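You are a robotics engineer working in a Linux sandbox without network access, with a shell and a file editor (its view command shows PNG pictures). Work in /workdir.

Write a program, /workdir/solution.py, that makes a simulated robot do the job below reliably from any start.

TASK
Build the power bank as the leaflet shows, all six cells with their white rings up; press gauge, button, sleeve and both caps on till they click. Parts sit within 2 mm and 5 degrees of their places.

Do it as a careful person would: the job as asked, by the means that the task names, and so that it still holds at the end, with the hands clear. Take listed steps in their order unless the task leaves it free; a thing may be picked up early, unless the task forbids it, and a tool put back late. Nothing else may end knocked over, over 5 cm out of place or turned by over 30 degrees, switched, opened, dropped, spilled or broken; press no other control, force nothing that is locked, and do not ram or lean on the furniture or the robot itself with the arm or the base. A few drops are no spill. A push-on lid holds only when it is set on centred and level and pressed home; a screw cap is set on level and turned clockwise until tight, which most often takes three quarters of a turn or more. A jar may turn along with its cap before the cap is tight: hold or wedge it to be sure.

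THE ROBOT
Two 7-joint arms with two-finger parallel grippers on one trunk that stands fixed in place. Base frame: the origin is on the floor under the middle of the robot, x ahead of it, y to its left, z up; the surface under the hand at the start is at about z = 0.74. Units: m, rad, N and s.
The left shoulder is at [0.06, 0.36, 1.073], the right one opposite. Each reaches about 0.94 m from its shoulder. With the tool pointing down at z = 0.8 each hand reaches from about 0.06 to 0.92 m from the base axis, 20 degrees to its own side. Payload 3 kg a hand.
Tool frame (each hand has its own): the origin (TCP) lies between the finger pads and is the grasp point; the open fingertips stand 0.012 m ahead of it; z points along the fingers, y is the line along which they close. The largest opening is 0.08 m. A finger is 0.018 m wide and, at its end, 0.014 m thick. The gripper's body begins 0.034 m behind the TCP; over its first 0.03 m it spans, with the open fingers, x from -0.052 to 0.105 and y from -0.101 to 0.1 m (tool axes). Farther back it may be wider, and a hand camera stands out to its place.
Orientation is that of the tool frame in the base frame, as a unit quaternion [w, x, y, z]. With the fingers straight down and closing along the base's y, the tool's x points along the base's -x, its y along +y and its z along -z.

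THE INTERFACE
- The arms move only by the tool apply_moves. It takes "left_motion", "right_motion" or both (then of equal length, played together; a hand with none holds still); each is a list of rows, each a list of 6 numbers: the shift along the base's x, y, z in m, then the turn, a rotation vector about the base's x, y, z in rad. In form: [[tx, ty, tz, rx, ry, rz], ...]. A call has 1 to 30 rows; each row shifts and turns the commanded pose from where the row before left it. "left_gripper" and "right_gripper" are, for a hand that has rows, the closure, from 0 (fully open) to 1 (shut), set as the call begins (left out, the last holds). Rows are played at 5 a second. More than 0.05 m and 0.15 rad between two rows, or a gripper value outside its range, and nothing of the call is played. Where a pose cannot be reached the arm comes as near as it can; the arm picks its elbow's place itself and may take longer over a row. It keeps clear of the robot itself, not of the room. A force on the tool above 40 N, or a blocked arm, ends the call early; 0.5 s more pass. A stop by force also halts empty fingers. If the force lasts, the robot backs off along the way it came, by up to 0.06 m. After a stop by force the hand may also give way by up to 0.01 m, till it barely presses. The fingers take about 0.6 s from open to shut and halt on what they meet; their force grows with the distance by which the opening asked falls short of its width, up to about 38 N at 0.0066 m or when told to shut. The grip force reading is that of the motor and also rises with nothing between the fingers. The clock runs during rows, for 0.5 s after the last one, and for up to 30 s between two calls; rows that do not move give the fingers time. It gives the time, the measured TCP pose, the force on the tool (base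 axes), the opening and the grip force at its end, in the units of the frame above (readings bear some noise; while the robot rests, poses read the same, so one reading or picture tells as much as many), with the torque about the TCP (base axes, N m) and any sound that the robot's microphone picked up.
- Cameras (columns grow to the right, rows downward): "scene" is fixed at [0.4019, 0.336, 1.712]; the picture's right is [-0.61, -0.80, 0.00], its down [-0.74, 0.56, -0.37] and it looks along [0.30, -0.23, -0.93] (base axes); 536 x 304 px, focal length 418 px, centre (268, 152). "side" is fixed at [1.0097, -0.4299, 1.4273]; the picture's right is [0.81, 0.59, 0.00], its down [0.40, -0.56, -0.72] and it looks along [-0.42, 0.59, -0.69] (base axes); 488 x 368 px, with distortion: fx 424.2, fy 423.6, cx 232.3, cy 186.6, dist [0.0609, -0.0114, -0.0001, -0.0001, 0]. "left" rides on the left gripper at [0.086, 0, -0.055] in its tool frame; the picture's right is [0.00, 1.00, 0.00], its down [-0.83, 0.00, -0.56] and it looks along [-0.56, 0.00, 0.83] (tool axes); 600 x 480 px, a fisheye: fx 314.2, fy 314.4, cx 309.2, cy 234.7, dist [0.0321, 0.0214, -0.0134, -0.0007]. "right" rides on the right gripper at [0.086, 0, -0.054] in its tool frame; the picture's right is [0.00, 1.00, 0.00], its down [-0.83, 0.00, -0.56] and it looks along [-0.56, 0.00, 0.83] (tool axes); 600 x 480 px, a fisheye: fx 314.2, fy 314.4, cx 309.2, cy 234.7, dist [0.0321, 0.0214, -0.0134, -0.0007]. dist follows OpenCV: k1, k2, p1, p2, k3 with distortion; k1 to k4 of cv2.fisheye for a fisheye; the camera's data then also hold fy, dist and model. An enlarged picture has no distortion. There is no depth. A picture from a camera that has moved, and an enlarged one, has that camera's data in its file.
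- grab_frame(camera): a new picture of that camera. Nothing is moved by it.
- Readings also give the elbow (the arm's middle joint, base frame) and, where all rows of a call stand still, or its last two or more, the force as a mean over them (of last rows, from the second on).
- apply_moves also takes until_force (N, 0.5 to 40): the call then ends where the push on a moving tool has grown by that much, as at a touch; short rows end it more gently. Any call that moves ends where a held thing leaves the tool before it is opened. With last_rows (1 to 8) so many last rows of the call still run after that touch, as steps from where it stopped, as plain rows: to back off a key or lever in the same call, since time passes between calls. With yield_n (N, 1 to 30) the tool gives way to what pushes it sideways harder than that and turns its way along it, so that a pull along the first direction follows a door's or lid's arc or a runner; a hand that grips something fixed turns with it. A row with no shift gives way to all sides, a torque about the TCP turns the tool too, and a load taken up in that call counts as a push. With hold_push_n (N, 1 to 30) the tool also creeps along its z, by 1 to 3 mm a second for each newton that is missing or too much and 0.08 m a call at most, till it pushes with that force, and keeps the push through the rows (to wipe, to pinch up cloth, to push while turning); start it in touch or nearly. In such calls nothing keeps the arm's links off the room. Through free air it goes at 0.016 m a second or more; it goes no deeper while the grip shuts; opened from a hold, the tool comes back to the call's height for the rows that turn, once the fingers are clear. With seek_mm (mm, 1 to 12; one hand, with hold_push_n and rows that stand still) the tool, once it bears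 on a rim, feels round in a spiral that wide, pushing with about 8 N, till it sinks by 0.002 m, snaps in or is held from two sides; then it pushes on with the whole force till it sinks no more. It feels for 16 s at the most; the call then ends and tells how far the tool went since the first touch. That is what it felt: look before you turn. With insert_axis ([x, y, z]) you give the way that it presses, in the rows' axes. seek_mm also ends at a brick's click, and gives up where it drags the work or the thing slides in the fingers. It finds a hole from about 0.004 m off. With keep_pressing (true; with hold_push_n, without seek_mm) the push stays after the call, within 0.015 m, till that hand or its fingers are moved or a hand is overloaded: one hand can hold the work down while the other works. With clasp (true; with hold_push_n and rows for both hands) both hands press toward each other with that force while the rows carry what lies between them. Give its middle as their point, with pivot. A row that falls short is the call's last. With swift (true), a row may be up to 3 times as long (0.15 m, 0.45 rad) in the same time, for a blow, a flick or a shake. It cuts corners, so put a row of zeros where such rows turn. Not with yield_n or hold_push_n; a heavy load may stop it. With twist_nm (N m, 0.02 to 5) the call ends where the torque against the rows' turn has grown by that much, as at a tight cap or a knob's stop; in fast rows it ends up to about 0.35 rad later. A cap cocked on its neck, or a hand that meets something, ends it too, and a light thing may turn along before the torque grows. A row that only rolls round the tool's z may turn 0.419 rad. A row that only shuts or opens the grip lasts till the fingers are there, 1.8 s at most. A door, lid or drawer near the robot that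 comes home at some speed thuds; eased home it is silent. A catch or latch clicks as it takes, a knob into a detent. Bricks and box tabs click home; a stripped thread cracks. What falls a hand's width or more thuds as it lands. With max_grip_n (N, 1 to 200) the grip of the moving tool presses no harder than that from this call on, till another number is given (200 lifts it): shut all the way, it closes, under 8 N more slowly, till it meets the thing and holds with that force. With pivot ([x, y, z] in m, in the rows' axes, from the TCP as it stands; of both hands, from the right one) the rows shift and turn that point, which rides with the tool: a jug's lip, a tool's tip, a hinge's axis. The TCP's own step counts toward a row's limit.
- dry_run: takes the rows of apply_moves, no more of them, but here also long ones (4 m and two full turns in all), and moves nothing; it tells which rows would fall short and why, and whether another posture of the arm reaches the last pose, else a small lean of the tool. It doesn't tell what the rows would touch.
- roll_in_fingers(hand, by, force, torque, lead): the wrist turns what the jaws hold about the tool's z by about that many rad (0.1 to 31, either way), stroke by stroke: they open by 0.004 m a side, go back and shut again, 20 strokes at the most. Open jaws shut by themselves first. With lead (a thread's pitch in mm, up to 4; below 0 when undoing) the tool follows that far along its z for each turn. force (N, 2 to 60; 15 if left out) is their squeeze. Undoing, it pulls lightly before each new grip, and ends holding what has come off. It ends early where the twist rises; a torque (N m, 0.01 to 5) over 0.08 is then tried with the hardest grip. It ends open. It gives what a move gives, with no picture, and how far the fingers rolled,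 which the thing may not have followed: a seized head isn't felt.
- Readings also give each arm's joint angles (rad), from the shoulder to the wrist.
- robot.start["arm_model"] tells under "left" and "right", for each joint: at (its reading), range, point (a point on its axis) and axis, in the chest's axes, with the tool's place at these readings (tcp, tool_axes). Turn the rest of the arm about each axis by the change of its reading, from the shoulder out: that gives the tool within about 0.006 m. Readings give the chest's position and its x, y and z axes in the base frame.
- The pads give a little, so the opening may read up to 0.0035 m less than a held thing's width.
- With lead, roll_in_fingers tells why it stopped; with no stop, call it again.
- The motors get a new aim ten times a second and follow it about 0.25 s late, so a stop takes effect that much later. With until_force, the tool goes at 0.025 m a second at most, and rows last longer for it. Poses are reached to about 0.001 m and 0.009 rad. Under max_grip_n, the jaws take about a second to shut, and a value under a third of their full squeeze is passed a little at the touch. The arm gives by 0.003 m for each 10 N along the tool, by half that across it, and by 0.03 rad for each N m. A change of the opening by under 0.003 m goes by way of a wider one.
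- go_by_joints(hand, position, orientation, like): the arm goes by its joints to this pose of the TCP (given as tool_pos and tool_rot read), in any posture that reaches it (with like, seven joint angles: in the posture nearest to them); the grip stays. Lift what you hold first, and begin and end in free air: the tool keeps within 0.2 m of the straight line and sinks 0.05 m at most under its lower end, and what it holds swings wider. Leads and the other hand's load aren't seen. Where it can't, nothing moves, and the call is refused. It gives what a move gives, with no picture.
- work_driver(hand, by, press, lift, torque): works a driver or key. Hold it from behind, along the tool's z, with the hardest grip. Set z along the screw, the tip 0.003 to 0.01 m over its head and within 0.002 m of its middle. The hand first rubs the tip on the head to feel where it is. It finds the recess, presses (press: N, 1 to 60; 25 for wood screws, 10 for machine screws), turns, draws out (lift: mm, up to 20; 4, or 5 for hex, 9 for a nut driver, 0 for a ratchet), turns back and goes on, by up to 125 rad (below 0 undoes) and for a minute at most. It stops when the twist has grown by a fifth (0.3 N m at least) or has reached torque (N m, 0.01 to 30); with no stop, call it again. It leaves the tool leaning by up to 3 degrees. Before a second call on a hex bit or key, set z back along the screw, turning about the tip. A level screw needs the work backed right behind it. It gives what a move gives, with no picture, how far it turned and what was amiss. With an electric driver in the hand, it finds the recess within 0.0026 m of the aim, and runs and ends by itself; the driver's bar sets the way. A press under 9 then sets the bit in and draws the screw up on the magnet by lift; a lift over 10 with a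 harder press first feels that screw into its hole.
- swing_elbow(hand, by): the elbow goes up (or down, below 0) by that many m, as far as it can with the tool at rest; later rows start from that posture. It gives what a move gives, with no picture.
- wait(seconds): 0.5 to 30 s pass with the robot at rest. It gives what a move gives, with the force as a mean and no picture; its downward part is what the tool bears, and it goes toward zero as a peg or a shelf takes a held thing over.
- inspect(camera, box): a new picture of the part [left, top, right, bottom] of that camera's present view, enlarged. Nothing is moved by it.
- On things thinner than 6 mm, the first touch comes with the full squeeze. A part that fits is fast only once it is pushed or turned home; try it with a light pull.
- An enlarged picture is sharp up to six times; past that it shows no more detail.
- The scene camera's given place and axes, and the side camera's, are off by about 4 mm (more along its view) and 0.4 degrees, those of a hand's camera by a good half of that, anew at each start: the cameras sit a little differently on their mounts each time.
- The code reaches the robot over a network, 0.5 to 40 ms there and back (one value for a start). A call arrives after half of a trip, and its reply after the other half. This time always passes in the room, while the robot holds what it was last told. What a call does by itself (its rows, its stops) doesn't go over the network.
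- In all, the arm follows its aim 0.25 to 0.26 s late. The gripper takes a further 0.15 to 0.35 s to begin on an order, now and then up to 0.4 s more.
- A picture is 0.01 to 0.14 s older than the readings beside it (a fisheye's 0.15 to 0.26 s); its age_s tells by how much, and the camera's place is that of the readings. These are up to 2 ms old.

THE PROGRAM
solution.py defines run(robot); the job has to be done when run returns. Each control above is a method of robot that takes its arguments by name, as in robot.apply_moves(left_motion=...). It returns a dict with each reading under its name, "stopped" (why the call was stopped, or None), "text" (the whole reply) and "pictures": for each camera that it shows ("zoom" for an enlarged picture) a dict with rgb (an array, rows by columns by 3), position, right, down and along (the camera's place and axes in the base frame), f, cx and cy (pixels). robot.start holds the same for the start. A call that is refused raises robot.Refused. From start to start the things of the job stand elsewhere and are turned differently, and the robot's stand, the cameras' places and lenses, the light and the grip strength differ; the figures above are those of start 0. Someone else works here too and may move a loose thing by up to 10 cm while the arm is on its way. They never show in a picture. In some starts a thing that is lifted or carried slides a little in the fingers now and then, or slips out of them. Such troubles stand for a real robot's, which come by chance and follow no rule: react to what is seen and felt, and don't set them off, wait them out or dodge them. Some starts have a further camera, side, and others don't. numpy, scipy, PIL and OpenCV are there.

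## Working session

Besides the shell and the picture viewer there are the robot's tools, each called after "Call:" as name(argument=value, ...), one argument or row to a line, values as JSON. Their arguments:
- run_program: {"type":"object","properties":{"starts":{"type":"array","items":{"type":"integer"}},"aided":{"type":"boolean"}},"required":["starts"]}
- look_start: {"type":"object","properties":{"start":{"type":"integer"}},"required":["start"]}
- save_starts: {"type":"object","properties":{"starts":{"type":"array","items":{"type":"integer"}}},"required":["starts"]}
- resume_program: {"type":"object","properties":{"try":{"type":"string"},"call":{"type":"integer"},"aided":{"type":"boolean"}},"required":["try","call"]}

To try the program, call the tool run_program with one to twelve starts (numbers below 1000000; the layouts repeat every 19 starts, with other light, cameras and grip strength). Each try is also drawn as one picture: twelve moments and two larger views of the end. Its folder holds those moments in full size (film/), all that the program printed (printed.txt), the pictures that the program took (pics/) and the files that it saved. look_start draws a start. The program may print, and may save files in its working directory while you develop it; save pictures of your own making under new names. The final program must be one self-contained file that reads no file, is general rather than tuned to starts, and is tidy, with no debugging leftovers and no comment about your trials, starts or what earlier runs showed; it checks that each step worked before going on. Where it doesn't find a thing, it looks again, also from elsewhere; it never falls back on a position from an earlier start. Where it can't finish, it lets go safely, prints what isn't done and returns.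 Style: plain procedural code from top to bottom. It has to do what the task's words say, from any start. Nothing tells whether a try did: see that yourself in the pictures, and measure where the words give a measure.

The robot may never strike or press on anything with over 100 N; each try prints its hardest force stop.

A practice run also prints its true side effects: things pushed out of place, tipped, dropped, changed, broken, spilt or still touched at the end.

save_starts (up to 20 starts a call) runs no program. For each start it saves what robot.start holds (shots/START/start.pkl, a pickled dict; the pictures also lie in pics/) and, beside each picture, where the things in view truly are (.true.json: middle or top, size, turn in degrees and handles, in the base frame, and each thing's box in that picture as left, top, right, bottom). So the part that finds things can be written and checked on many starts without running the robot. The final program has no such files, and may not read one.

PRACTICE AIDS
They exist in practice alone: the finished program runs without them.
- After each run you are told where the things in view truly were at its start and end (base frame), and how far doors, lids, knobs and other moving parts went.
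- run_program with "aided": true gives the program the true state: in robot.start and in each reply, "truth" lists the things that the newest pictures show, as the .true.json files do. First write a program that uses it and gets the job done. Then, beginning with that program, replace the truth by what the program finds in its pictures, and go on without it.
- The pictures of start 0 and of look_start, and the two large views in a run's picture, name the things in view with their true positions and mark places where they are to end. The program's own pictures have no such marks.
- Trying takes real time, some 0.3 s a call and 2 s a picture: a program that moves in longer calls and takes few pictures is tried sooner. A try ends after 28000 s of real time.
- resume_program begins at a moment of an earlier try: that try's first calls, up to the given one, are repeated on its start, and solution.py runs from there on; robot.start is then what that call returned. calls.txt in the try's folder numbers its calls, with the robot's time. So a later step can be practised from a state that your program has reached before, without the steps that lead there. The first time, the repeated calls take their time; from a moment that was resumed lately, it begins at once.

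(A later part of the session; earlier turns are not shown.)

```bash
cd /workdir && cat src/p7_act.py src/p8_run.py
```

```text
# ---------------------------------------------------------------- moving things

def things_at_rest():
    return without(STATE["things"], STATE["held"] and STATE["held"]["thing"])


def carried_points(hand, opening):
    """Points on the gripper and on what it holds, each with the room that it needs on the way."""
    gap, held = float(reading(hand, "finger_gap")), STATE["held"]
    points = gripper_points(min(gap, opening or gap), abs(gap - (opening or gap)) / 2)[:, :3]
    if held:
        points = np.vstack([points, out_of(held["grip"], held["thing"]["shape"]["cloud"])])
    return np.c_[points, np.full(len(points), 14 * MM)]


def travel(hand, goal, opening=None):
    """Goes up, across and down to a pose, no higher than is needed to pass over everything."""
    start, routes = STATE["aim"][hand], []
    heights, points = widened(ground(things_at_rest()), 13 * MM), carried_points(hand, opening)
    straight = between(hand, start, goal, 0.025)
    for back, aside in ((0, 0), (-0.06, 0), (-0.14, 0), (0.06, 0), (-0.03, 0.08), (-0.03, -0.08)):
        bulge = np.minimum(3 * np.sin(np.pi * np.arange(len(straight) + 1) / len(straight)), 1)
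        frames = np.array([shifted(frame, part * np.array([back, aside, 0])) for frame, part in zip([start] + straight, bulge)])
        level = np.max(frames[:, 2, 3] - headroom(heights, frames, points))
        frames[:, 2, 3] = np.maximum(frames[:, 2, 3], level)
        cost = frames[:, 2, 3].mean() + 0.03 * bool(back) + np.mean(~arm_shape(hand, frames)[2])
        routes.append((cost + (len(straight) < 8 and back != 0), frames))
    frames = list(min(routes, key=lambda route: route[0])[1])
    legs = [frames[:1]] if frames[0][2, 3] > start[2, 3] + MM else []
    if legs and opening is not None:
        move(hand, legs)
        legs = []
    legs.append(frames[1:])
    move(hand, legs + ([[goal]] if frames[-1][2, 3] > goal[2, 3] + 0.1 * MM else []), 0.045, opening)


def use(hand):
    """Sends the other arm out of the way."""
    if not is_at(other(hand), HOME[other(hand)], 0.02, 0.2):
        travel(other(hand), HOME[other(hand)])
    STATE["hand"] = hand


def viewpoint(hand, thing, rotations, slants):
    """The first tool pose in reach from which the camera sees the thing at one of these slants, or None."""
    heights, points = widened(ground(things_at_rest()), 13 * MM), carried_points(hand, None)
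    for rotation in rotations:
        for slant in slants:
            eye = middle(thing) + (0.135 + 1.2 * thing["shape"]["radius"]) * rotation @ [np.sin(slant), 0, -np.cos(slant)]
            frame = pose(eye - rotation @ STATE["mount"][hand][:3, 3], rotation)
            rise = max(0.0, -headroom(heights, frame[None], points)[0])
            if rise < 0.1 and arm_shape(hand, shifted(frame, rise * UP))[2]:
                return shifted(frame, rise * UP)
    return None


def go_over(hand, thing, frame, opening=None):
    """Goes where the camera looks down on the thing, with the tool turned as in that pose."""
    goal = viewpoint(hand, thing, [frame[:3, :3]], (0.2, 0.3, 0.4, 0.5, 0.1))
    travel(hand, shifted(frame, 0.07 * UP) if goal is None else goal, opening)


def grip_frame(plan):
    return plan["thing"]["pose"] @ plan["spin"] @ plan["grip"]["tool"]


def examine(plan):
    """Looks closely at the thing of a plan and corrects its pose."""
    hand, thing, things = plan["hand"], plan["thing"], STATE["things"]
    go_over(hand, thing, grip_frame(plan), opening_for(plan["grip"]["width"], plan["margin"]))
    views, before = [look(hand, [thing], 14 * MM)], middle(thing)
    score = locate(thing, views, (7, 4, 2, 1), things, NEAR)
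    if not thing["flat"] or tilt_of(thing["pose"]) > 0.1 or score < 0.5 or thing["name"] == "dust cap":
        lean, yaw = tool_angles(hand, tool(hand))
        aside = viewpoint(hand, thing, [turn(lean) @ yawed(yaw + twist) @ DOWN for twist in (1.3, -1.3, 0.7, -0.7)], (0.55, 0.7))
        if aside is not None:
            travel(hand, aside)
            views.append(look(hand, [thing], 14 * MM))
        score = locate(thing, views, (7, 4, 2, 1), things)
    if thing["shape"]["radius"] < 0.02 and (score < 0.6 or not thing["flat"]):
        place = np.r_[middle(thing)[:2], 0]
        floor = heights_at(ground([each for each in things if "tray" in each["name"]]), place)
        choose_pose(thing, [shifted(resting(thing["name"], yawed(yaw) @ turn(np.radians([*rest, 0])), floor)["pose"], place)
                            for rest in KINDS[thing["name"]][3] for yaw in np.arange(12) * np.pi / 6], views, (5, 2.5, 1), things)
        score = locate(thing, views, (2, 1), things)
    tell_sides(thing, views, (2, 1), things)
    if score < 0.3:
        STATE["unsure"] = True
        STATE["mistakes"].append((thing["name"], before))
        raise Trouble(f"the {thing['name']} is not where it was")
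    thing["views"] = views


def approach_way(frame):
    """The most upright direction along which open fingers leave a grip."""
    return unit(UP - frame[:3, 1] * frame[2, 1])


def take(plan):
    """Grips the thing of a plan and lifts it a little."""
    hand, thing, width = plan["hand"], plan["thing"], plan["grip"]["width"]
    frame = grip_frame(plan)
    hover = max(cloud(thing)[:, 2].max() - frame[2, 3] + 22 * MM, 10 * MM)
    travel(hand, shifted(frame, hover * approach_way(frame)), opening_for(width, plan["margin"]))
    views, close = thing.pop("views"), look(hand, [thing])
    locate(thing, views + [close], (3, 1.5, 0.8), STATE["things"], NEAR)
    if refine([thing], [close], (1.5, 0.8), STATE["things"], STEADY) < 0.25:
        STATE["unsure"] = True
        raise Trouble(f"the {thing['name']} has moved")
    frame = grip_frame(plan)
    thin = thing["name"] in ("green", "yellow") or headroom(ground(without(STATE["things"], thing)), frame[None],
                                                            gripper_points(width, 0))[0] < 0.8 * MM
    move(hand, [[shifted(frame, hover * approach_way(frame))], [shifted(frame, MM * UP)]], 5 * MM, until_force=6)
    settle(hand, frame, 0.7 * MM, (0.3 if thin else 0.6) * MM)
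    send(hand, [STILL] * 5, opening=0)
    if not -4.5 * MM < reading(hand, "finger_gap") - width < 2 * MM or reading(hand, "finger_gap") < MM:
        send(hand, [STILL] * 4, opening=opening_for(width, plan["margin"]))
        STATE["unsure"] = True
        raise Trouble(f"the fingers missed the {thing['name']}")
    off = inverse(tool(hand)) @ frame
    grip = pose(off[:3, 3] * [1, 0, 1], turn(rotvec(off[:3, :3]) * [0, 1, 0])) @ inverse(plan["grip"]["tool"])
    STATE["held"] = {"hand": hand, "thing": thing, "grip": grip, "width": width, "margin": plan["margin"]}
    move(hand, [[shifted(STATE["aim"][hand], 12 * MM * UP)]], 6 * MM)


def check_grip(view, radii):
    """Finds how the held thing sits in the fingers: as it did, unless the view clearly shows that it has slid."""
    held, frame = STATE["held"], view["tool"]
    kept, slid = [dict(held["thing"], pose=frame @ held["grip"]) for _ in range(2)]
    others = things_at_rest()
    kept_score = refine([kept], [view], radii, others, IN_GRIP, frame[:3, :3])
    slid_score = refine([slid], [view], (7, 4, *radii), others, SLID, frame[:3, :3], tries=150)
    held["thing"]["pose"] = (kept if kept_score > 0.8 * slid_score else slid)["pose"]
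    held["grip"] = inverse(frame) @ held["thing"]["pose"]


def let_go(hand, margin):
    """Opens the fingers by that margin and draws them back."""
    held, STATE["held"] = STATE["held"], None
    send(hand, [STILL] * 5, opening=opening_for(held["width"], margin))
    frame = tool(hand)
    rise = max(cloud(held["thing"])[:, 2].max() - frame[2, 3] + 22 * MM, 10 * MM)
    move(hand, [[shifted(frame, rise * approach_way(frame))]], 0.01)


def set_down(goal, margin):
    """Sets the held thing down in that pose on the table."""
    held = STATE["held"]
    hand, thing = held["hand"], held["thing"]
    travel(hand, shifted(goal @ inverse(held["grip"]), 0.02 * UP))
    check_grip(look(hand, [thing], 10 * MM), (2, 1, 0.5))
    frame = goal @ inverse(held["grip"])
    move(hand, [[shifted(frame, 0.02 * UP)], [shifted(frame, 4 * MM * UP)]], 4 * MM, until_force=4)
    lower(hand, 7 * MM, 2.5)
    if tool(hand)[2, 3] > frame[2, 3] + 2.5 * MM:
        STATE["mistakes"].append(("place", goal[:3, 3]))
        raise Trouble(f"something is in the way of the {thing['name']}")
    thing["pose"] = shifted(goal, (tool(hand) - frame)[:3, 3] * [1, 1, 0])
    let_go(hand, margin)


# ---------------------------------------------------------------- putting parts together

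def fit_stack(names, views, radii, slack):
    """Fits the named members of the stack to the views; the others move along."""
    group = [thing for thing in STATE["stack"] if names is None or thing["name"] in names]
    before = group[0]["pose"]
    score = refine(group, views, radii, STATE["things"], slack, tries=80)
    for thing in without(STATE["stack"], *group):
        thing["pose"] = group[0]["pose"] @ inverse(before) @ thing["pose"]
    return score


def aim(step, plan):
    """Brings the held part close over its seat, looks at both, and gives the tool's pose with the part seated."""
    hand, thing, held, base = plan["hand"], plan["thing"], STATE["held"], member(step["base"])
    go_over(hand, base, base["pose"] @ plan["seat"] @ inverse(held["grip"]))
    check_grip(look(hand, [thing], 10 * MM), (2, 1, 0.5, 0.3))
    slid = held["grip"] @ plan["grip"]["tool"]
    if norm(slid[:3, 3]) > step["leeway"] or norm(rotvec(slid[:3, :3])) > 0.2:
        raise Trouble(f"the {thing['name']} has slid in the fingers")
    if fit_stack(None, [look(hand, STATE["stack"], 10 * MM)], (7, 4, 2, 1), LEVEL) < 0.3:
        STATE["unsure"] = True
        raise Trouble("the power bank is not where it was")
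    seated = base["pose"] @ plan["seat"] @ inverse(held["grip"])
    travel(hand, shifted(seated, (step["clear"] + 7 * MM) * UP))
    for height in sorted({step["clear"], step["mouth"]}, reverse=True):
        move(hand, [[shifted(seated, (height + 7 * MM) * UP)]], 5 * MM, until_force=5)
        view = look(hand, [thing, *[each for each in STATE["stack"] if each["name"] in step["guides"]]])
        check_grip(view, (1.5, 0.7, 0.3))
        fit_stack(step["guides"], [view], (2, 1.2, 0.7, 0.3), STEADY)
        seated = base["pose"] @ plan["seat"] @ inverse(held["grip"])
    return seated


def feel_in(step, hand, seated):
    """Touches down at one likely spot after another till the part sinks into its seat."""
    spots, snaps = grid(np.arange(-30, 31), np.arange(-30, 31)) * 0.1 * MM, STATE["snaps"]
    belief = np.exp(-0.5 * (norm(spots) / (0.6 * MM)) ** 2) + 0.01 * np.exp(-norm(spots) / MM)
    for _ in range(22):
        spot = spots[np.argmax(cv2.GaussianBlur(belief.reshape(61, 61), (0, 0), 4))]
        start, top = STATE["aim"][hand], shifted(seated, [*spot, step["mouth"] + 2 * MM])
        send(hand, rows_through(start, [shifted(start, max(top[2, 3] - start[2, 3], 0) * UP), top, top]))
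        for force, entered in ((4, np.inf), (10, step["mouth"] - 0.8 * MM), (16, min(step["mouth"] - 0.8 * MM, 2.5 * MM))):
            left = tool(hand)[2, 3] - seated[2, 3]
            if left < entered:
                lower(hand, left + (0.3 * force + 0.5) * MM, force)
                left = tool(hand)[2, 3] - seated[2, 3]
                if STATE["snaps"] > snaps or (left < step["rest"] + 0.8 * MM and not step["clicks"]):
                    return
        if left < min(step["rest"] + 1.3 * MM, step["mouth"] - 0.8 * MM):
            return
        belief *= 1 - 0.8 * np.exp(-0.5 * (norm(spots - (tool(hand) - seated)[:2, 3]) / (0.35 * MM)) ** 2)
    move(hand, [[shifted(seated, (step["clear"] + 7 * MM) * UP)]], 5 * MM)
    raise Trouble(f"the {step['name']} doesn't go in")


def over_part(hand, goal, tips, yaws):
    """The tool pose nearest to the present one with the fingertips at that height (mm) over a part's seat."""
    frames = [goal @ upright_grip(0, 0, tips, yaw, 0)["tool"] for yaw in yaws]
    return max(frames, key=lambda frame: frame[:3, 0] @ tool(hand)[:3, 0] + 3 * arm_shape(hand, frame)[2])


def press_home(hand, thing, goal, snaps):
    """Presses on a part with the fingertips till it clicks."""
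    frame = over_part(hand, goal, thing["shape"]["height"] / MM, (90, 270))
    travel(hand, shifted(frame, 0.015 * UP), 0.035 if thing["shape"]["radius"] > 0.02 else 0.0)
    lower(hand, 0.018, 5, 1.5 * MM)
    for force in (10, 10, 10):
        if STATE["snaps"] == snaps and tool(hand)[2, 3] < frame[2, 3] + 7 * MM:
            lower(hand, tool(hand)[2, 3] - frame[2, 3] + 8 * MM, force + max(reading(hand, "contact_force")[2], 0) / 2)
    move(hand, [[shifted(frame, 0.02 * UP)]], 0.01)


def square_up(hand, thing, goal, height):
    """Closes the fingers, just over the foot's rim, on a board that has caught on it, one way and then the other."""
    for yaws, half in zip(((90, 270), (0, 180)), thing["shape"]["half"]):
        frame = over_part(hand, goal, height / MM + 0.4, yaws)
        travel(hand, shifted(frame, 0.012 * UP), 2 * half + 10 * MM)
        move(hand, [[shifted(frame, MM * UP)]], 4 * MM, until_force=4)
        settle(hand, frame, 0.25 * MM, 0.25 * MM)
        send(hand, [STILL] * 5, opening=2 * half - 1.5 * MM)
        send(hand, [STILL] * 5, opening=2 * half + 10 * MM)
        move(hand, [[shifted(frame, 0.015 * UP)]], 0.01)


def sits_right(step, plan):
    """Looks at a part from two places and tells whether it sits in its seat."""
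    hand, thing, base = plan["hand"], plan["thing"], member(step["base"])
    views = [look(hand, [thing, base])]
    go_over(hand, thing, tool(hand), None if reading(hand, "finger_gap") > 5 * MM else 0.04)
    views.append(look(hand, [thing, base]))
    thing["pose"] = base["pose"] @ plan["seat"]
    STATE["stack"].append(thing)
    fit_stack(None, views, (3, 1.5, 0.8), (1.5 * MM, 1.5 * MM, *LEVEL[2:5], 0.03))
    STATE["stack"].pop()
    goal, free = thing["pose"], dict(thing)
    seated_score = refine([thing], views, (1.5, 0.8, 0.6), STATE["things"], STEADY)
    free_score = refine([free], views, (7, 4, 1.5, 0.8, 0.6), without(STATE["things"], thing), ASKEW, tries=150)
    rise = np.max(corners(free)[:, 2] - corners(thing)[:, 2])
    if seated_score > 0.2 and (seated_score > 0.8 * free_score or (rise < 1.8 * MM and norm(middle(free) - middle(thing)) < 2 * MM)):
        return True
    thing["pose"] = free["pose"] if free_score > 0.2 else goal
    return False


def insert(step, plan):
    """Puts the held part into its seat, presses it home if it has to click, and checks it."""
    hand, thing, snaps = plan["hand"], plan["thing"], STATE["snaps"]
    seated = aim(step, plan)
    if step["rest"] < step["mouth"]:
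        feel_in(step, hand, seated)
    else:
        seated[2, 3] = corners(member(step["base"]))[:, 2].max() + 12.6 * MM
        move(hand, [[shifted(seated, MM * UP)]], 3 * MM, until_force=4)
        settle(hand, seated, 0.25 * MM, 0.45 * MM)
    let_go(hand, TIGHT)
    for attempt in range(4):
        goal = member(step["base"])["pose"] @ plan["seat"]
        if step["clicks"] and STATE["snaps"] == snaps:
            press_home(hand, thing, goal, snaps)
        elif attempt and step["rest"] >= step["mouth"]:
            square_up(hand, thing, goal, step["mouth"])
        elif attempt and not step["clicks"]:
            press_home(hand, thing, goal, snaps - 1)
        right = sits_right(step, plan)
        if STATE["snaps"] > snaps if step["clicks"] else right:
            thing["pose"] = thing["pose"] if right else member(step["base"])["pose"] @ plan["seat"]
            STATE["stack"].append(thing)
            return
    raise Trouble(f"the {thing['name']} doesn't sit right")


# ---------------------------------------------------------------- the job

def new_step(name, base, place, mouth, grips, turns=(0, 180), rest=0.0, clear=0.0, leeway=3.0, guides=None, clicks=False):
    """A step of the leaflet; lengths in mm.

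    The part goes to that place of its base. Mouth, rest and clear are heights over this seat: where it begins to go in,
    where the fingers have to let it go, and where it is clear of the stack. It may slide in the fingers by the leeway.
    """
    seats = np.array([pose(np.array(place) * MM, yawed(np.radians(yaw))) for yaw in turns])
    return {"name": name, "base": base, "seats": seats, "mouth": mouth * MM, "rest": rest * MM, "clear": max(clear, mouth) * MM,
            "leeway": leeway * MM, "grips": [upright_grip(*grip) for grip in grips], "guides": guides or [base], "clicks": clicks}


def edge_grips(width, length, *heights):
    return [(0, 0, tips, yaw, size, 0.5 * number + (yaw == 0))
            for number, tips in enumerate(heights) for yaw, size in ((90, width), (0, length))]


def leaflet_steps():
    """The cells go in in an order, and with the fingers turned and set off, so that these pass the cells already there."""
    cells = [(-10.5, 0, 180, 0), (10.5, 0, 0, 2), (-10.5, 21, 90, 2), (-10.5, -21, -90, 2), (10.5, 21, 45, 5), (10.5, -21, -45, 5)]
    return [
        {"name": "foot"},
        new_step("green", "foot", (0, 0, 3), 7, edge_grips(44, 65, -0.3, 0.5), rest=7.5, leeway=2),
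        new_step("grey", "foot", (0, 0, 4.9), 5.1, edge_grips(44, 65, 6.5), leeway=2),
        *[new_step("cell", "grey", (x, y, 1.6), 10, [(offset, 0, 49, 0, 18.3)], turns=[outward], leeway=2.5)
          for x, y, outward, offset in cells],
        new_step("red", "grey", (0, 0, 58.6), 8, edge_grips(44, 65, 1.8, 5.8), guides=["cell", "grey"], leeway=5),
        new_step("yellow", "red", (0, 0, 9.6), 5.6, edge_grips(43, 64, -0.8, 0.4), rest=0.8, leeway=2),
        new_step("blue", "red", (0, 0, 10.7), 4.5, [(0, 23, 5.5, 90, 15.4), (0, 23, 5.5, 0, 8, 1), (0, 0, 0.4, 90, 43, 2)],
                 guides=["red", "yellow"]),
        new_step("gauge", "blue", (0, 0, 1.6), 2, [(0, 0, 3.5, 90, 26), (0, 0, 5.8, 90, 26, 0.7)], leeway=2, clicks=True),
        new_step("button", "blue", (*SWITCH_PLACE, 4.8), 2.7, [(0, 0, 2.5, 0, 10), (0, 0, 5.8, 0, 10, 0.7)],
                 turns=(90, 270), leeway=2, clicks=True),
        new_step("sleeve", "foot", (0, 0, 4), 6, edge_grips(52.3, 73.3, 66), clear=87, leeway=8, clicks=True),
        new_step("top cap", "sleeve", (0, 0, 76), 10.5, edge_grips(52.2, 73.2, 4), rest=1, leeway=2, clicks=True),
        new_step("dust cap", "blue", (*PORT_PLACE, 6.2), 6.5, [(0, 0, 10.5, 90, 12), (0, 0, 10.5, 0, 4, 1)],
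                 guides=["blue", "top cap"], clicks=True),
    ]


def do_step(step):
    """Moves things till the step's part is in its place."""
    for _ in range(16):
        plan = next_transfer(step)
        thing = plan["thing"]
        use(plan["hand"])
        STATE["tried_grip"] = grip_frame(plan)
        if not any(view["hand"] == plan["hand"] for view in thing.get("views", [])):
            examine(plan)
            continue
        take(plan)
        if "seat" in plan:
            insert(step, plan)
            return
        set_down(plan["goal"], plan["put_margin"])
        if thing["name"] == step["name"] == "foot" and tilt_of(plan["goal"]) < 0.1:
            examine(dict(plan, spin=np.eye(4)))
            if thing["flat"] and tilt_of(thing["pose"]) < 0.1:
                STATE["stack"].append(thing)
                return
    raise Trouble(f"the {step['name']} doesn't come nearer to its place")


def free_hand():
    """Sets down whatever is held, on a free place."""
    held = STATE["held"]
    hand, thing = held["hand"], held["thing"]
    move(hand, [[shifted(tool(hand), 0.015 * UP)]], 5 * MM)
    axis = np.argmax(np.abs(thing["pose"][2, :3]))
    goals, costs = free_places(thing, np.eye(3)[axis] * np.sign(thing["pose"][2, axis]), STATE["things"], [])
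    maps = obstacles(things_at_rest())
    maps[TIGHT] = np.where(maps[TIGHT] < TABLE_Z + 6 * MM, maps[TIGHT] - 3 * MM, maps[TIGHT])
    costs = costs + pose_costs(hand, goals @ inverse(held["grip"]), held["width"], maps)[0]
    set_down(goals[np.argmin(costs)], TIGHT)


def go_home(hand):
    """Takes an arm straight up and back to its waiting place."""
    if is_at(hand, HOME[hand], 0.02, 0.2):
        return
    try:
        move(hand, [[shifted(tool(hand), 0.04 * approach_way(tool(hand)))]], 0.01)
        travel(hand, HOME[hand])
    except Trouble:
        STATE["reply"] = STATE["robot"].go_by_joints(hand=hand, position=HOME[hand][:3, 3].tolist(), orientation=[0, 0, 1, 0])
        STATE["aim"][hand] = tool(hand)


def clear_hands():
    """Leaves both hands empty and away from the table."""
    for _ in range(3):
        try:
            if STATE["held"]:
                free_hand()
        except Trouble as trouble:
            print(f"While setting a part down: {trouble}.")
    if STATE["held"]:
        hand = STATE["held"]["hand"]
        lower(hand, tool(hand)[2, 3] - TABLE_Z, 3, 4 * MM)
        let_go(hand, TIGHT)
        STATE["unsure"] = True
    for hand in HANDS:
        go_home(hand)


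def build(steps):
    """Does the steps in their order, each again after a setback, and gives those that are left."""
    setbacks = 0
    while steps and setbacks < 6:
        try:
            if STATE["unsure"] or setbacks > 1:
                survey()
            do_step(steps[0])
            print(f"The {steps.pop(0)['name']} is in place.")
            setbacks = 0
        except (Trouble, STATE["robot"].Refused) as trouble:
            print(f"Trouble with the {steps[0]['name']}: {trouble}.")
            setbacks += 1
            STATE["failures"].append(STATE.pop("tried_grip", np.eye(4)))
            clear_hands()
    return steps


def run(robot):
    begin(robot)
    for hand in HANDS:
        move(hand, [[HOME[hand]]], opening=0.08)
        calibrate(hand)
    steps = build(leaflet_steps())
    clear_hands()
    print("Not done: " + ", ".join(step["name"] for step in steps) + "." if steps else "The power bank is built.")
```

```bash
cd /workdir && cat src/p4_fit.py; cat dev/trace.py dev/hooks.py dev/lib.py dev/g1.py dev/lg.sh dev/mv.sh
```

```text
# ---------------------------------------------------------------- fitting shapes to pictures

RAY_STEPS = 0.5 - 0.5 * np.cos(np.pi * (np.arange(72) + 0.7) / 72.4)
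EDGE_BINS = np.arange(-9, 10)
EDGE_KERNEL = np.exp(-0.5 * ((EDGE_BINS[2:-2, None] - np.arange(-40, 41) / 4) / 1.1) ** 2).astype(np.float32)
EDGE_MIX = np.array([[1 / 3, 1 / 3, 1 / 3], [1.2, -1.2, 0], [0.7, 0.7, -1.4]], np.float32).T

# How far a pose may be off before a fit: along x, y and z, then about them. The last two are in the tool's axes.
LOOSE = (10 * MM, 10 * MM, 5 * MM, 0.2, 0.2, 0.3)
NEAR = (4 * MM, 4 * MM, 1 * MM, 0.05, 0.05, 0.1)
LEVEL = (10 * MM, 10 * MM, 0.02 * MM, 0.0005, 0.0005, 0.3)
STEADY = (1 * MM, 1 * MM, 0.05 * MM, 0.001, 0.001, 0.02)
ASKEW = (2 * MM, 2 * MM, 3 * MM, 0.1, 0.1, 0.05)
IN_GRIP = (0.7 * MM, 0.4 * MM, 0.3 * MM, 0.015, 0.025, 0.02)
SLID = (4 * MM, 0.4 * MM, 4 * MM, 0.03, 0.15, 0.03)

HUES = {"table": (166, 40, 0.06), "green": (178, 16, 0.24), "purple": (-70, 24, 0.11), "red": (33, 14, 0.38),
        "yellow": (82, 12, 0.36), "blue": (-112, 17, 0.27), "orange": (62, 13, 0.33), "teal": (-150, 18, 0.22),
        "pink": (10, 15, 0.14)}
CHROMA = np.array([[1, -1, 0] / np.sqrt(2), [1, 1, -2] / np.sqrt(6)], np.float32).T


def colour_table():
    """How much each colour looks like each of COLOURS, by its two chroma values and its brightness."""
    a, b, light = grid(np.arange(-96, 97) / 64, np.arange(-96, 97) / 64, np.arange(-12, 4) / 4).T
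    hue, depth = np.arctan2(b, a), np.hypot(a, b)
    plain = 1 / (1 + (depth / 0.14) ** 4)
    looks = {"air": np.ones(len(a)), "black": plain * np.clip(-light / 0.9, 0.3, 1), "metal": 0.5 + plain / 2,
             "grey": plain * np.clip(-light / 0.3, 0.4, 1), "white": np.clip(1.7 + light, 0, 1) / (1 + (depth / 0.08) ** 4)}
    for name, (centre, width, least) in HUES.items():
        looks[name] = np.exp(-(wrapped(hue - np.radians(centre)) / np.radians(width)) ** 4) * depth ** 4 / (depth ** 4 + least ** 4)
    looks["table"] = looks["table"] * (1 - looks["green"]) * np.clip(2.2 + light, 0, 1)
    return (255 * np.array([looks[name] for name in COLOURS])).astype(np.uint8)


LOOKS = colour_table()


def colour_codes(view, colours):
    """The columns of LOOKS for colours of this view."""
    if "light" not in view:
        view["light"] = np.log(np.quantile(view["rgb"][::8, ::8, 1], 0.9) + 10)
    logs = np.log(colours) - STATE["white"].get(view["hand"], 0)
    chroma = np.clip(logs @ CHROMA * 64 + 96.5, 0, 192).astype(int)
    return (chroma[..., 0] * 193 + chroma[..., 1]) * 16 + np.clip((logs.mean(-1) - view["light"]) * 4 + 12.5, 0, 15).astype(int)


def camera_of(view):
    return view["tool"] @ STATE["mount"][view["hand"]]


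def pixels_of(view, points):
    local = into(camera_of(view), points)
    return view["centre"] + view["f"] * local[..., :2] / np.maximum(local[..., 2:], 1e-3)


def framed(view, pixels):
    return ((pixels > 3) & (pixels < np.array(view["rgb"].shape[1::-1]) - 4)).all(-1)


def sample(view, pixels, level=0):
    """The picture's colours at these pixels, a little above zero, from a copy halved that many times."""
    if "pyramid" not in view:
        view["pyramid"] = [cv2.GaussianBlur((view["rgb"].astype(np.uint16) + 10) * 128, (0, 0), 0.8)]
    while len(view["pyramid"]) <= level:
        view["pyramid"].append(cv2.pyrDown(view["pyramid"][-1]))
    where = (pixels / 2 ** level).astype(np.float32).reshape(len(pixels), -1, 2)
    found = cv2.remap(view["pyramid"][level], where, None, cv2.INTER_LINEAR, borderMode=cv2.BORDER_REPLICATE)
    return found.reshape(*pixels.shape[:-1], 3).astype(np.float32) / 128


def crossing(low, high, start, spans, reach):
    """Where lines from a start enter and leave a box, in shares of their spans."""
    near, far = (low - start) / (spans + 1e-12), (high - start) / (spans + 1e-12)
    near, far = np.minimum(near, far).T, np.maximum(near, far).T
    return np.maximum(np.maximum(near[0], near[1]), np.maximum(near[2], 0)), \
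        np.minimum(np.minimum(far[0], far[1]), np.minimum(far[2], reach))


def first_met(thing, eye, points, reach=1.0):
    """The colour that each line from the eye meets first in the thing, going that many times as far as its point."""
    start = into(thing["pose"], eye)
    spans = into(thing["pose"], points) - start
    enter, leave = crossing(*thing["shape"]["corners"][[0, -1]], start, spans, reach)
    near, met = enter < leave, np.zeros(len(points), int)
    if near.any():
        parts = enter[near, None] + (leave - enter)[near, None] * RAY_STEPS
        found = stuff(thing["shape"], np.moveaxis(start[:, None, None] + parts * spans[near].T[..., None], 0, 2))
        met[near] = found[np.arange(len(found)), np.argmax(found > 0, 1)]
    return met


def in_sight(view, points, things):
    """Which points lie within the picture, hidden neither by the things nor by the fingers."""
    seen, eye = framed(view, pixels_of(view, points)), camera_of(view)[:3, 3]
    if not seen.any():
        return seen
    centre = points[seen].mean(0)
    extent, ahead = norm(points[seen] - centre).max(), unit(centre - eye)
    for thing in things:
        offset = middle(thing) - eye
        if seen.any() and norm(offset - ahead * (offset @ ahead)) < extent + thing["shape"]["radius"]:
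            seen[seen] = first_met(thing, eye, points[seen]) == 0
    start = into(view["tool"], eye)
    spans = into(view["tool"], points) - start
    for low, high in gripper_boxes(view["gap"])[:4]:
        for side in ([1, 1, 1], [1, -1, 1]):
            enter, leave = crossing(low - 0.7 * MM, high + 0.7 * MM, start * side, spans * side, 1.0)
            seen &= enter > leave
    return seen


def finger_marks(view):
    ends = np.array(FINGER_EDGES) * MM + [0, view["gap"] / 2, 0]
    ends = np.vstack([ends, ends * [1, -1, 1]])
    marks = np.array([(start + part * (end - start), unit(end - start))
                      for start, end in ends for part in np.linspace(0.1, 0.9, 20)])
    return marks[framed(view, pixels_of(view, marks[:, 0]))]


def edge_marks_from(thing, eye):
    """The thing's edge points as seen from there, with their directions and the ways into the air, in its own frame."""
    posts = thing["shape"]["posts"]
    to_eye = into(thing["pose"], eye)[:2] - posts[:, :2]
    graze = np.arccos(np.minimum(posts[:, 3] / norm(to_eye), 1))
    angles = np.arctan2(to_eye[:, 1], to_eye[:, 0]) + posts[:, 6] * graze
    ways = np.c_[np.cos(angles), np.sin(angles), np.zeros(len(posts))]
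    upright = np.stack([posts[:, :3] + posts[:, 3:4] * ways, np.tile(UP, (len(posts), 1)), ways], 1)
    return np.vstack([thing["shape"]["rims"], upright[(ways[:, :2] * posts[:, 4:6] >= 0).all(1) & (graze > 0.3)]])


def edge_marks(thing, view, others=(), every=1):
    """The visible edge points of a thing and their directions, in its own frame."""
    if thing["name"] == "fingers":
        return finger_marks(view)
    marks = edge_marks_from(thing, camera_of(view)[:3, 3])[::every]
    lifted = out_of(thing["pose"], marks[:, 0] + 2.5 * thing["shape"]["pitch"] * marks[:, 2])
    return marks[in_sight(view, lifted, [thing] + without(others, thing)), :2]


def edge_lines(frame, marks, view):
    """For edge marks: their places in the camera's frame, their pixels and the normals of their edges there."""
    relative = inverse(camera_of(view)) @ frame
    local, along = out_of(relative, marks[:, 0]), marks[:, 1] @ relative[:3, :3].T
    flat = local[:, :2] / local[:, 2:]
    runs = unit(along[:, :2] - flat * along[:, 2:])
    return local, view["centre"] + view["f"] * flat, np.c_[-runs[:, 1], runs[:, 0]]


def edge_sides(thing, marks, view):
    """The colours that should show on the two sides of each marked edge; 0 where the thing itself doesn't show."""
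    if thing["name"] == "fingers":
        return np.zeros((2, len(marks)), int)
    local, _, normals = edge_lines(thing["pose"], marks, view)
    step = np.c_[normals, np.zeros(len(marks))] * np.maximum(0.4 * MM, 1.5 * local[:, 2:] / view["f"])
    camera = camera_of(view)
    return np.array([first_met(thing, camera[:3, 3], out_of(camera, local + side * step), 3) for side in (-1, 1)])


def side_match(codes, sides):
    """How well the colours on both sides of each place of a profile fit those that should show there."""
    match = 1.0
    for way, own, beyond in ((-1, *sides), (1, *sides[::-1])):
        foreign = (own == 0) & (beyond >= COLOURS.index("green"))
        looks = np.where(foreign[:, None], 255 - LOOKS[beyond[:, None], codes], LOOKS[own[:, None], codes]) / 255
        near, far = [looks[:, np.clip(np.arange(2, len(EDGE_BINS) - 2) + way * bins, 0, len(EDGE_BINS) - 1)] for bins in (2, 4)]
        match = match * (0.3 + 0.7 * np.maximum(near, 0.8 * far))
    return match


def edge_peaks(thing, marks, sides, view, step, centre):
    """Looks across each marked edge in steps of that length for the picture's edges.

    Gives their strengths, their places in steps, and how many steps each mark moves with a shift
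    of the thing and with a turn about that centre.
    """
    local, pixels, normals = edge_lines(thing["pose"], marks, view)
    stride = np.maximum(step * view["f"] / local[:, 2], 0.6)
    level = int(np.clip(np.log2(np.median(stride) / 0.8), 0, 4))
    profile = sample(view, pixels[:, None] + EDGE_BINS[:, None] * (normals * stride[:, None])[:, None], level)
    slope = norm((profile[:, 2:] - profile[:, :-2]) / profile.mean(1, keepdims=True) @ EDGE_MIX)
    before, at, after = slope[:, :-2], slope[:, 1:-1], slope[:, 2:]
    contrast = norm(np.log(profile[:, 3:-1] / profile[:, 1:-3]) @ EDGE_MIX)
    strengths = ((at > before) & (at >= after)) * np.clip(np.sqrt(contrast) / 0.35 - 0.4, 0, 1.6)
    strengths *= side_match(colour_codes(view, profile), sides)
    places = EDGE_BINS[2:-2] + np.clip(0.5 * (before - after) / np.minimum(before - 2 * at + after, -1e-6), -0.5, 0.5)
    camera = camera_of(view)
    gradient = np.c_[normals, -np.sum(normals * local[:, :2], 1) / local[:, 2]] @ camera[:3, :3].T
    rates = np.c_[gradient, np.cross(out_of(camera, local) - centre, gradient)]
    return strengths, places, norm(marks[:, 1:2]), rates * (view["f"] / local[:, 2] / stride)[:, None]


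def best_change(strengths, places, trust, rates, prior, expected, tries):
    """The change of pose that lays the marks on the strongest edges, sought from several beginnings."""
    support, pull = strengths @ EDGE_KERNEL, (strengths * places) @ EDGE_KERNEL
    share, firsts = trust[:, 0] * min(1, 150 / trust.sum()), np.arange(len(rates)) * 81
    weight = share[:, None] / (support + 0.5)
    support, weight, pull = [each.astype(np.float32).ravel() for each in (support, weight * support, weight * pull)]
    spread = np.linalg.cholesky(np.linalg.inv(rates.T @ rates / len(rates) + 4 * prior))
    changes = RANDOM.normal(size=(tries, 6)) * np.linspace(0, 1.6, tries)[:, None] @ spread.T
    products = (rates[:, :, None] * rates[:, None]).reshape(-1, 36)
    for _ in range(7):
        bins = np.clip(changes @ (4 * rates.T) + 40.5, 0, 80).astype(int) + firsts
        certainty = (weight.take(bins) @ products).reshape(-1, 6, 6)
        changes = np.linalg.solve(certainty + prior, (pull.take(bins) @ rates + prior @ expected)[..., None])[..., 0]
    found = support.take(bins)
    strain = np.sum((changes - expected) @ prior * (changes - expected), 1) / 2
    best = np.argmax(found @ share - strain)
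    return changes[best], float(np.minimum(found[best], 1) @ share / share.sum())


def refine(group, views, radii, others=(), slack=LOOSE, axes=np.eye(3), every=1, tries=40):
    """Fits a rigid group of things to the pictures and gives the share of its visible edges that they confirm.

    Each radius (mm) is one round of search. The slack tells how far the pose may be off, along and about the axes.
    """
    prior = np.kron(np.eye(2), axes.T) / np.array(slack)[:, None]
    moved, score, group[0]["marks"] = np.zeros(6), 0.0, 0.0
    for number, radius in enumerate(radii):
        if number % 2 == 0:
            sights = [(thing, edge_marks(thing, view, group + without(others, *group), every), view)
                      for thing in group for view in views]
            sights = [(thing, marks, edge_sides(thing, marks, view), view)
                      for thing, marks, view in sights if len(marks) * every >= 12]
        if not sights:
            return 0.0
        centre = middle(group[0])
        peaks = [np.vstack(each) for each in zip(*[edge_peaks(*sight, radius * MM / 6, centre) for sight in sights])]
        change, score = best_change(*peaks, prior.T @ prior, -moved, tries)
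        rotation = turn(change[3:])
        for thing in group:
            thing["pose"] = pose(centre + change[:3] - rotation @ centre, rotation) @ thing["pose"]
        group[0]["marks"] = peaks[2].sum()
        moved += change
    return score


def fit_mount(hand, views):
    """Corrects the camera's mount by where it sees the open fingers."""
    fingers = {"name": "fingers", "pose": np.eye(4), "shape": {"middle": np.zeros(3)}}
    views = [dict(view, tool=np.eye(4), gap=0.08) for view in views]
    score = refine([fingers], views, (7, 5, 3, 1.5, 0.7, 0.4), slack=[2.5 * MM] * 3 + [0.003] * 3, tries=150)
    STATE["mount"][hand] = inverse(fingers["pose"]) @ STATE["mount"][hand]
    return score


def calibrate(hand):
    return fit_mount(hand, [shoot(hand, out_of(tool(hand), grid([-12, 12], [34 * side, 58 * side], [-9, 14]) * MM))
                            for side in (-1, 1)])




import sys, os, traceback
TR = dict(n=0, truth=[], views=[], depth=0, quiet=0, pics=0, t=0.0, t0=time.time(), lim=99)
def log(*a):
    with open('log.txt', 'a') as f: print('%4d %6.1f' % (TR['n'], TR['t']), '  ' * TR['depth'] + ' '.join(str(x) for x in a), file=f)
def caller():
    f = sys._getframe(2); names = []
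    while f and len(names) < 4:
        n = f.f_code.co_name
        if n not in ('f', 'w', 'send', 'play', '<listcomp>', 'run', 'run0', 'build', '<module>', 'do_step') and f.f_globals is globals(): names.append(n)
        f = f.f_back
    return '<'.join(names)
class Spy:
    def __init__(s, r): s.r = r; s.start = r.start; s.Refused = r.Refused
    def __getattr__(s, n):
        def f(**k):
            try: r = getattr(s.r, n)(**k)
            except s.Refused as e:
                log('REFUSED', n, str(e)[:200]); raise
            TR['n'] += 1; TR['t'] = r.get('time', TR['t'])
            if r.get('truth'): TR['truth'] = r['truth']
            if n != 'inspect':
                h = k.get('hand') or ('left' if 'left_motion' in k else 'right'); w, x, y, z = r[h + '_tool_rot']
                T = pose(r[h + '_tool_pos'], Rotation.from_quat([x, y, z, w]).as_matrix()) @ pose(rotation=DOWN)
                extra = [l for l in r['text'].split('\n') if not l.startswith(('left_', 'right_', 'time', 'chest', 'truth', 'left joints', 'right joints')) and l.strip()]
                with open('moves.txt', 'a') as o:
                    print('%4d %6.1f' % (TR['n'], TR['t']), h[0], caller(), len(k.get(h + '_motion', [])), desc(T), 'F', np.array(r[h + '_contact_force']), 'gap %.1f/%.0f' % (r[h + '_finger_gap'] * 1e3, r[h + '_finger_force']), ' | '.join(extra)[:160], file=o)
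                for l in extra:
                    if 'heard' in l: log('##', l)
            return r
        return f
def near_truth(th):
    c = [w for w in true_things(TR['truth']) if w['name'] == th['name']]
    if not c: return ''
    w = min(c, key=lambda w: norm(middle(w) - middle(th)))
    return 'err %s yaw %.1f T%d' % (np.round((middle(th) - middle(w)) * 1e3, 1), np.degrees(wrapped(2 * (yaw_of(th['pose']) - yaw_of(w['pose']))) / 2), w['tilt'])
def dump_views(tag, things):
    for v in TR['views']:
        TR['pics'] += 1; name = 'v/%04d_%s' % (v['call'], tag.replace(' ', ''))
        cv2.imwrite(name + '.jpg', draw(v, v.get('drawn', things), ()) if 'img' not in v else v['img'], [cv2.IMWRITE_JPEG_QUALITY, 85])
        if KEEP: pickle.dump(dict(view={k: x for k, x in v.items() if k in ('rgb', 'f', 'centre', 'hand', 'gap', 'tool')}, mount=STATE['mount'], given=STATE['given_mount'], white=STATE['white'], poses=[(t['name'], t['pose']) for t in STATE['things']], before=v['before'], truth=v['truth']), open(name + '.pkl', 'wb'))
    TR['views'] = []
KEEP = True
def wrap(name, after=None, quiet=False):
    g = globals()[name]
    def w(*a, **k):
        TR['quiet'] += quiet; TR['depth'] += 1; c0 = time.process_time(); r = None
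        try:
            r = g(*a, **k); return r
        except Trouble as e:
            log('TROUBLE in', name, e); raise
        finally:
            TR['quiet'] -= quiet; TR['depth'] -= 1
            try:
                if after: after(r, time.process_time() - c0, *a, **k)
            except Exception: log(traceback.format_exc())
    globals()[name] = w
def a_shoot(r, dt, *a):
    if r is None: return
    r['call'] = TR['n']
    if not TR['quiet'] or TR.get('survey'):
        r['before'] = [(t['name'], t['pose']) for t in STATE['things']]; r['truth'] = TR['truth']; (TR['survey'] if TR['quiet'] else TR['views']).append(r)
def a_refine(r, dt, group, views, radii, others=(), slack=LOOSE, *a, **k):
    if TR['quiet'] or r is None: return
    nm = [n for n in ('LOOSE', 'NEAR', 'LEVEL', 'STEADY', 'ASKEW', 'IN_GRIP', 'SLID') if n in globals() and globals()[n] is slack]
    log('refine', '+'.join(t['name'] for t in group)[:30], [v.get('call') for v in views], nm[0] if nm else '', 's=%.2f n=%.0f' % (r, group[0].get('marks', 0)), desc(group[0]['pose']))
    if group[0]['name'] != 'fingers':
        for v in views:
            v.setdefault('last', {}).update({t['name'] + (str(np.round(t['pose'][:2, 3] * 50)) if t['name'] == 'cell' else ''): dict(t) for t in group})
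def a_plan(r, dt, step):
    if r: log('PLAN', step['name'], ':', r['thing']['name'], r['hand'], 'seat' if 'seat' in r else 'stage', 'cost %.1f' % r['cost'], 'from', desc(r['thing']['pose']), 'to', desc(r['goal']), 'w %.0f' % (r['grip']['width'] * 1e3), 'm', r['margin'], 'tool', desc(grip_frame(r) @ pose(rotation=DOWN)), '%.1fs' % dt)
def flush(tag, things):
    for v in TR['views']: v['drawn'] = things
    dump_views(tag, things)
def a_thing(tag):
    def f(r, dt, *a):
        plan = [x for x in a if isinstance(x, dict) and 'thing' in x][0]; th = plan['thing']
        log(tag.upper(), th['name'], desc(th['pose']), near_truth(th), 'flat' if th.get('flat') else '', '' if r is None or tag == 'aim' else r, '%.1fs' % dt)
        for v in TR['views']: v['drawn'] = list(v.get('last', {}).values())
        dump_views(tag + '_' + th['name'], [])
    return f
def a_grip(r, dt, *a, **k):
    h = STATE['held']
    if h: log('grip', desc(h['grip'] @ pose(rotation=DOWN)))
def a_survey(r, dt):
    log('SURVEY %.0fs' % dt, len(STATE['things']))
    for t in STATE['things']: log('   ', t['name'], desc(t['pose']), '%.2f' % t.get('score', 0))
    pickle.dump(dict(V=[{k: x for k, x in v.items() if k in ('rgb', 'f', 'centre', 'hand', 'gap', 'tool')} for v in TR['survey'][1:]], mount=STATE['mount'], given=STATE['given_mount'], truth=[t for v in TR['survey'][1:] for t in v['truth']], stack=[(t['name'], t['pose']) for t in STATE['stack']]), open('survey%d.pkl' % TR['n'], 'wb')) if KEEP and STATE['surveys'] > 1 else 0
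    TR['survey'] = [0]
TR['survey'] = [0]
wrap('shoot', a_shoot); wrap('refine', a_refine); wrap('next_transfer', a_plan, True); wrap('survey', a_survey, True); wrap('check_grip', a_grip)
wrap('choose_pose', lambda r, dt, th, *a: log('choose', th['name'], desc(th['pose'])) if not TR['quiet'] else 0, True)
for _n in ('examine', 'take', 'aim', 'sits_right', 'insert'): wrap(_n, a_thing(_n))
for _n in ('feel_in', 'press_home', 'square_up', 'let_go', 'set_down', 'clear_hands'):
    wrap(_n, lambda r, dt, *a, _n=_n: log(_n, 'done', r if r is not None else ''))
def light(x):
    if isinstance(x, dict):
        for k in ('pyramid', 'flat', 'last', 'drawn'):
            if 'rgb' in x: x.pop(k, 0)
    return x
do_step0 = do_step
def do_step(step):
    if step.get('no', 0) >= TR['lim']: raise KeyboardInterrupt
    for t in STATE['things']:
        for v in t.get('views', []): light(v)
    S = {k: v for k, v in STATE.items() if k not in ('robot', 'reply', 'tried')}
    shapes = [(t, t.pop('shape')) for t in {id(t): t for t in STATE['things'] + STATE['stack']}.values()]
    try: pickle.dump((S, step['no']), open('state%d.pkl' % TR['n'], 'wb'))
    finally:
        for t, s in shapes: t['shape'] = s
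    log('==== STEP', step['no'], step['name'], 'real %.0f' % (time.time() - TR['t0']))
    return do_step0(step)
steps0 = leaflet_steps
def leaflet_steps(): return [dict(s, no=i) for i, s in enumerate(steps0())]
def print(*a, **k):
    import builtins
    if 'file' in k: return builtins.print(*a, **k)
    log('>>', *a)
    if 'in place' not in str(a[0]): builtins.print(*a)
run0 = run
RESUME = None
def run(robot):
    os.makedirs('v', exist_ok=True); robot = Spy(robot)
    try:
        if RESUME:
            S, no = pickle.load(open('/workdir/runs/%s/state%d.pkl' % RESUME, 'rb')); STATE.update(S, robot=robot, reply=robot.start); TR['n'] = RESUME[1]
            for t in STATE['things'] + STATE['stack']: t['shape'] = new_thing(t['name'], None)['shape']
            if 'left_tool_pos' not in robot.start: STATE['reply'] = robot.wait(seconds=0.5)
            left = build(leaflet_steps()[no:]); clear_hands(); print('left', len(left))
        else: run0(robot)
    except KeyboardInterrupt: print('limit')
    except Exception:
        log(traceback.format_exc()); raise
    finally: log('END real %.0f' % (time.time() - TR['t0']))


import pickle, time
np.set_printoptions(suppress=True, precision=2, linewidth=200)
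NAMES={'case foot':'foot','green contact board':'green','grey cell spacer':'grey','red cell spacer':'red','round cell':'cell','yellow contact board':'yellow','blue power board':'blue','charge gauge':'gauge','orange button':'button','case sleeve':'sleeve','top cap':'top cap'}
def true_things(truth):
    out=[]
    for t in truth:
        name=NAMES.get(t['name'],'dust cap' if 'dust' in t['name'] else None)
        if name is None: continue
        th=new_thing(name,pose((0,0,0),yawed(np.radians(t['yaw'])))); th['pose'][:3,3]=np.array(t['centre'])-th['shape']['middle']; th['tilt']=t['tilt']; out.append(th)
    return out
def draw(view,things,others=(),gamma=0.6):
    im=np.ascontiguousarray((255*(view['rgb'][:,:,::-1]/255.)**gamma).astype(np.uint8))
    for th in things:
        m=edge_marks(th,view,others)
        if len(m):
          for p in edge_lines(th['pose'],m,view)[1]: cv2.circle(im,(int(p[0]*16),int(p[1]*16)),10,(0,255,0) if th['name'] not in('green',) else (255,0,255),-1,cv2.LINE_AA,4)
    return im
def desc(P):
    return '(%.2f %.2f %.2f) yaw %.2f tilt %.2f'%(*(P[:3,3]*1e3),np.degrees(yaw_of(P)),np.degrees(tilt_of(P)))
import os; os.environ["OPENBLAS_NUM_THREADS"]="1"
import glob,pickle,json,sys,time
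for _f in sorted(glob.glob('/workdir/src/p*.py')): exec(compile(open(_f).read(),_f,'exec'))
exec(open('/workdir/dev/hooks.py').read())
sys.path.insert(0,'/workdir/dev'); from mont import mont
def load_survey(path):
    d=pickle.load(open(path,'rb'))
    STATE.update(shift={h:np.zeros(3) for h in HANDS},mount={h:d['mount'][h].copy() for h in HANDS},given_mount=d['mount'])
    return d
def load_view(f):
    m=json.load(open(f[:-4]+'.json')); T=pose(m['tp'],np.array(m['tR'])); C=camera_frame(m); h=m['hand']
    if 'mount' not in STATE: STATE.update(shift={h:np.zeros(3) for h in HANDS},mount={},given_mount={})
    if h not in STATE['mount']: STATE['mount'][h]=STATE['given_mount'][h]=inverse(T)@C
    return dict(rgb=np.ascontiguousarray(cv2.imread(f)[:,:,::-1]),f=m['f'],centre=np.array([m['cx'],m['cy']]),hand=h,gap=m['gap'],tool=C@inverse(STATE['given_mount'][h]))
def load_pkl(f):
    d=pickle.load(open(f,'rb')); STATE.update(mount=d["mount"],given_mount=d["given"],white={h:np.array([.1,.02,-.12]) for h in HANDS})
    return d['view'],[new_thing(n,P) for n,P in d['poses']]
def show(ims,cols,size):
    for i,im in enumerate(ims): cv2.imwrite('/tmp/i%d.png'%i,im)
    os.system('python3 /workdir/dev/mont.py %d %d '%(cols,size)+' '.join('/tmp/i%d.png'%i for i in range(len(ims))))
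def survey_of(s):
    f=(glob.glob('/workdir/runs/018_start%d/survey.pkl'%(s+19))+glob.glob('/workdir/runs/016_start%d/survey.pkl'%s))[0]
    d=pickle.load(open(f,'rb')); STATE.update(mount={h:d['mount'][h].copy() for h in HANDS},given_mount=d.get("given",d["mount"]),white={},mistakes=[])
    return [v for v in d['V'] if not v.get('cal')],d['truth']
def load_state(run,n):
    S,no=pickle.load(open('/workdir/runs/%s/state%d.pkl'%(run,n),'rb')); STATE.clear(); STATE.update(S)
    for t in STATE['things']+STATE['stack']: t['shape']=new_thing(t['name'],None)['shape']
    return no
exec(open('/workdir/dev/lib.py').read())
def sim(s, verbose=False):
    d=pickle.load(open('/tmp/found%d.pkl'%s,'rb'))
    STATE.clear(); STATE.update(things=[new_thing(f[0],f[1]) for f in d['F']],stack=[],held=None,hand='left',mistakes=[],failures=[])
    W=true_things(d['T'])
    for t in STATE['things']:
        if t['name'] in ('gauge','button','cell','dust cap') and 0<tilt_of(t['pose'])<0.35:
            c=[w for w in W if w['name']==t['name'] and norm(middle(w)-middle(t))<.01]
            if not c or c[0]['tilt']<2:
                f=laid_flat(t,STATE['things'])
                if f: t['pose']=f['pose']
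    out=[]; t0=time.process_time(); tm=0
    for step in leaflet_steps():
        try:
            for k in range(8):
                t1=time.process_time(); plan=next_transfer(step); tm=max(tm,time.process_time()-t1); th=plan['thing']; STATE['hand']=plan['hand']
                fr=grip_frame(plan); lean=np.degrees(np.arccos(min(1,-fr[2,2]))); lean2=np.degrees(np.arccos(min(1,-(plan["goal"]@plan["grip"]["tool"])[2,2])))
                out.append('%s%s:%s%.1f%s'%('' if 'seat' in plan else '*',th['name'][:3],plan['hand'][0].upper(),plan['cost'],'/%.0f>%.0f'%(lean,lean2) if max(lean,lean2)>3 else '')+('' if 'seat' in plan else '@%d,%d'%tuple(plan['goal'][:2,3]*1e3)))
                th['pose']=plan['goal']
                if 'seat' in plan or (th['name']==step['name']=='foot' and tilt_of(plan['goal'])<.1):
                    STATE['stack'].append(th); break
            else: out.append('LOOP'); break
        except Trouble as e:
            out.append('!!'+str(e)); 
            if step['name'] not in ('button','dust cap','gauge'): break
    print(s,'%.0fs/%.1f'%(time.process_time()-t0,tm),' '.join(out),flush=True)
for s in map(int,sys.argv[1:]): sim(s)
#!/bin/sh
# usage: lg.sh run from to [all]
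awk -v a=$2 -v b=$3 '$1>=a && $1<=b' /workdir/runs/$1/log.txt | grep -v '^ *[0-9]* *[0-9.]*     \(cell tray\|board tray\|leaflet\)' | { [ -n "$4" ] && cat || grep -v "refine\|  grip (\|let_go done\|set_down done"; } | cut -c1-${W:-190}
#!/bin/sh
awk -v a=$2 -v b=$3 '$1>=a && $1<=b' /workdir/runs/$1/moves.txt | sed 's/: the force on the tool changed by.*//; s/ (left hand)//; s/ (right hand)//' | cut -c1-${W:-190}
```

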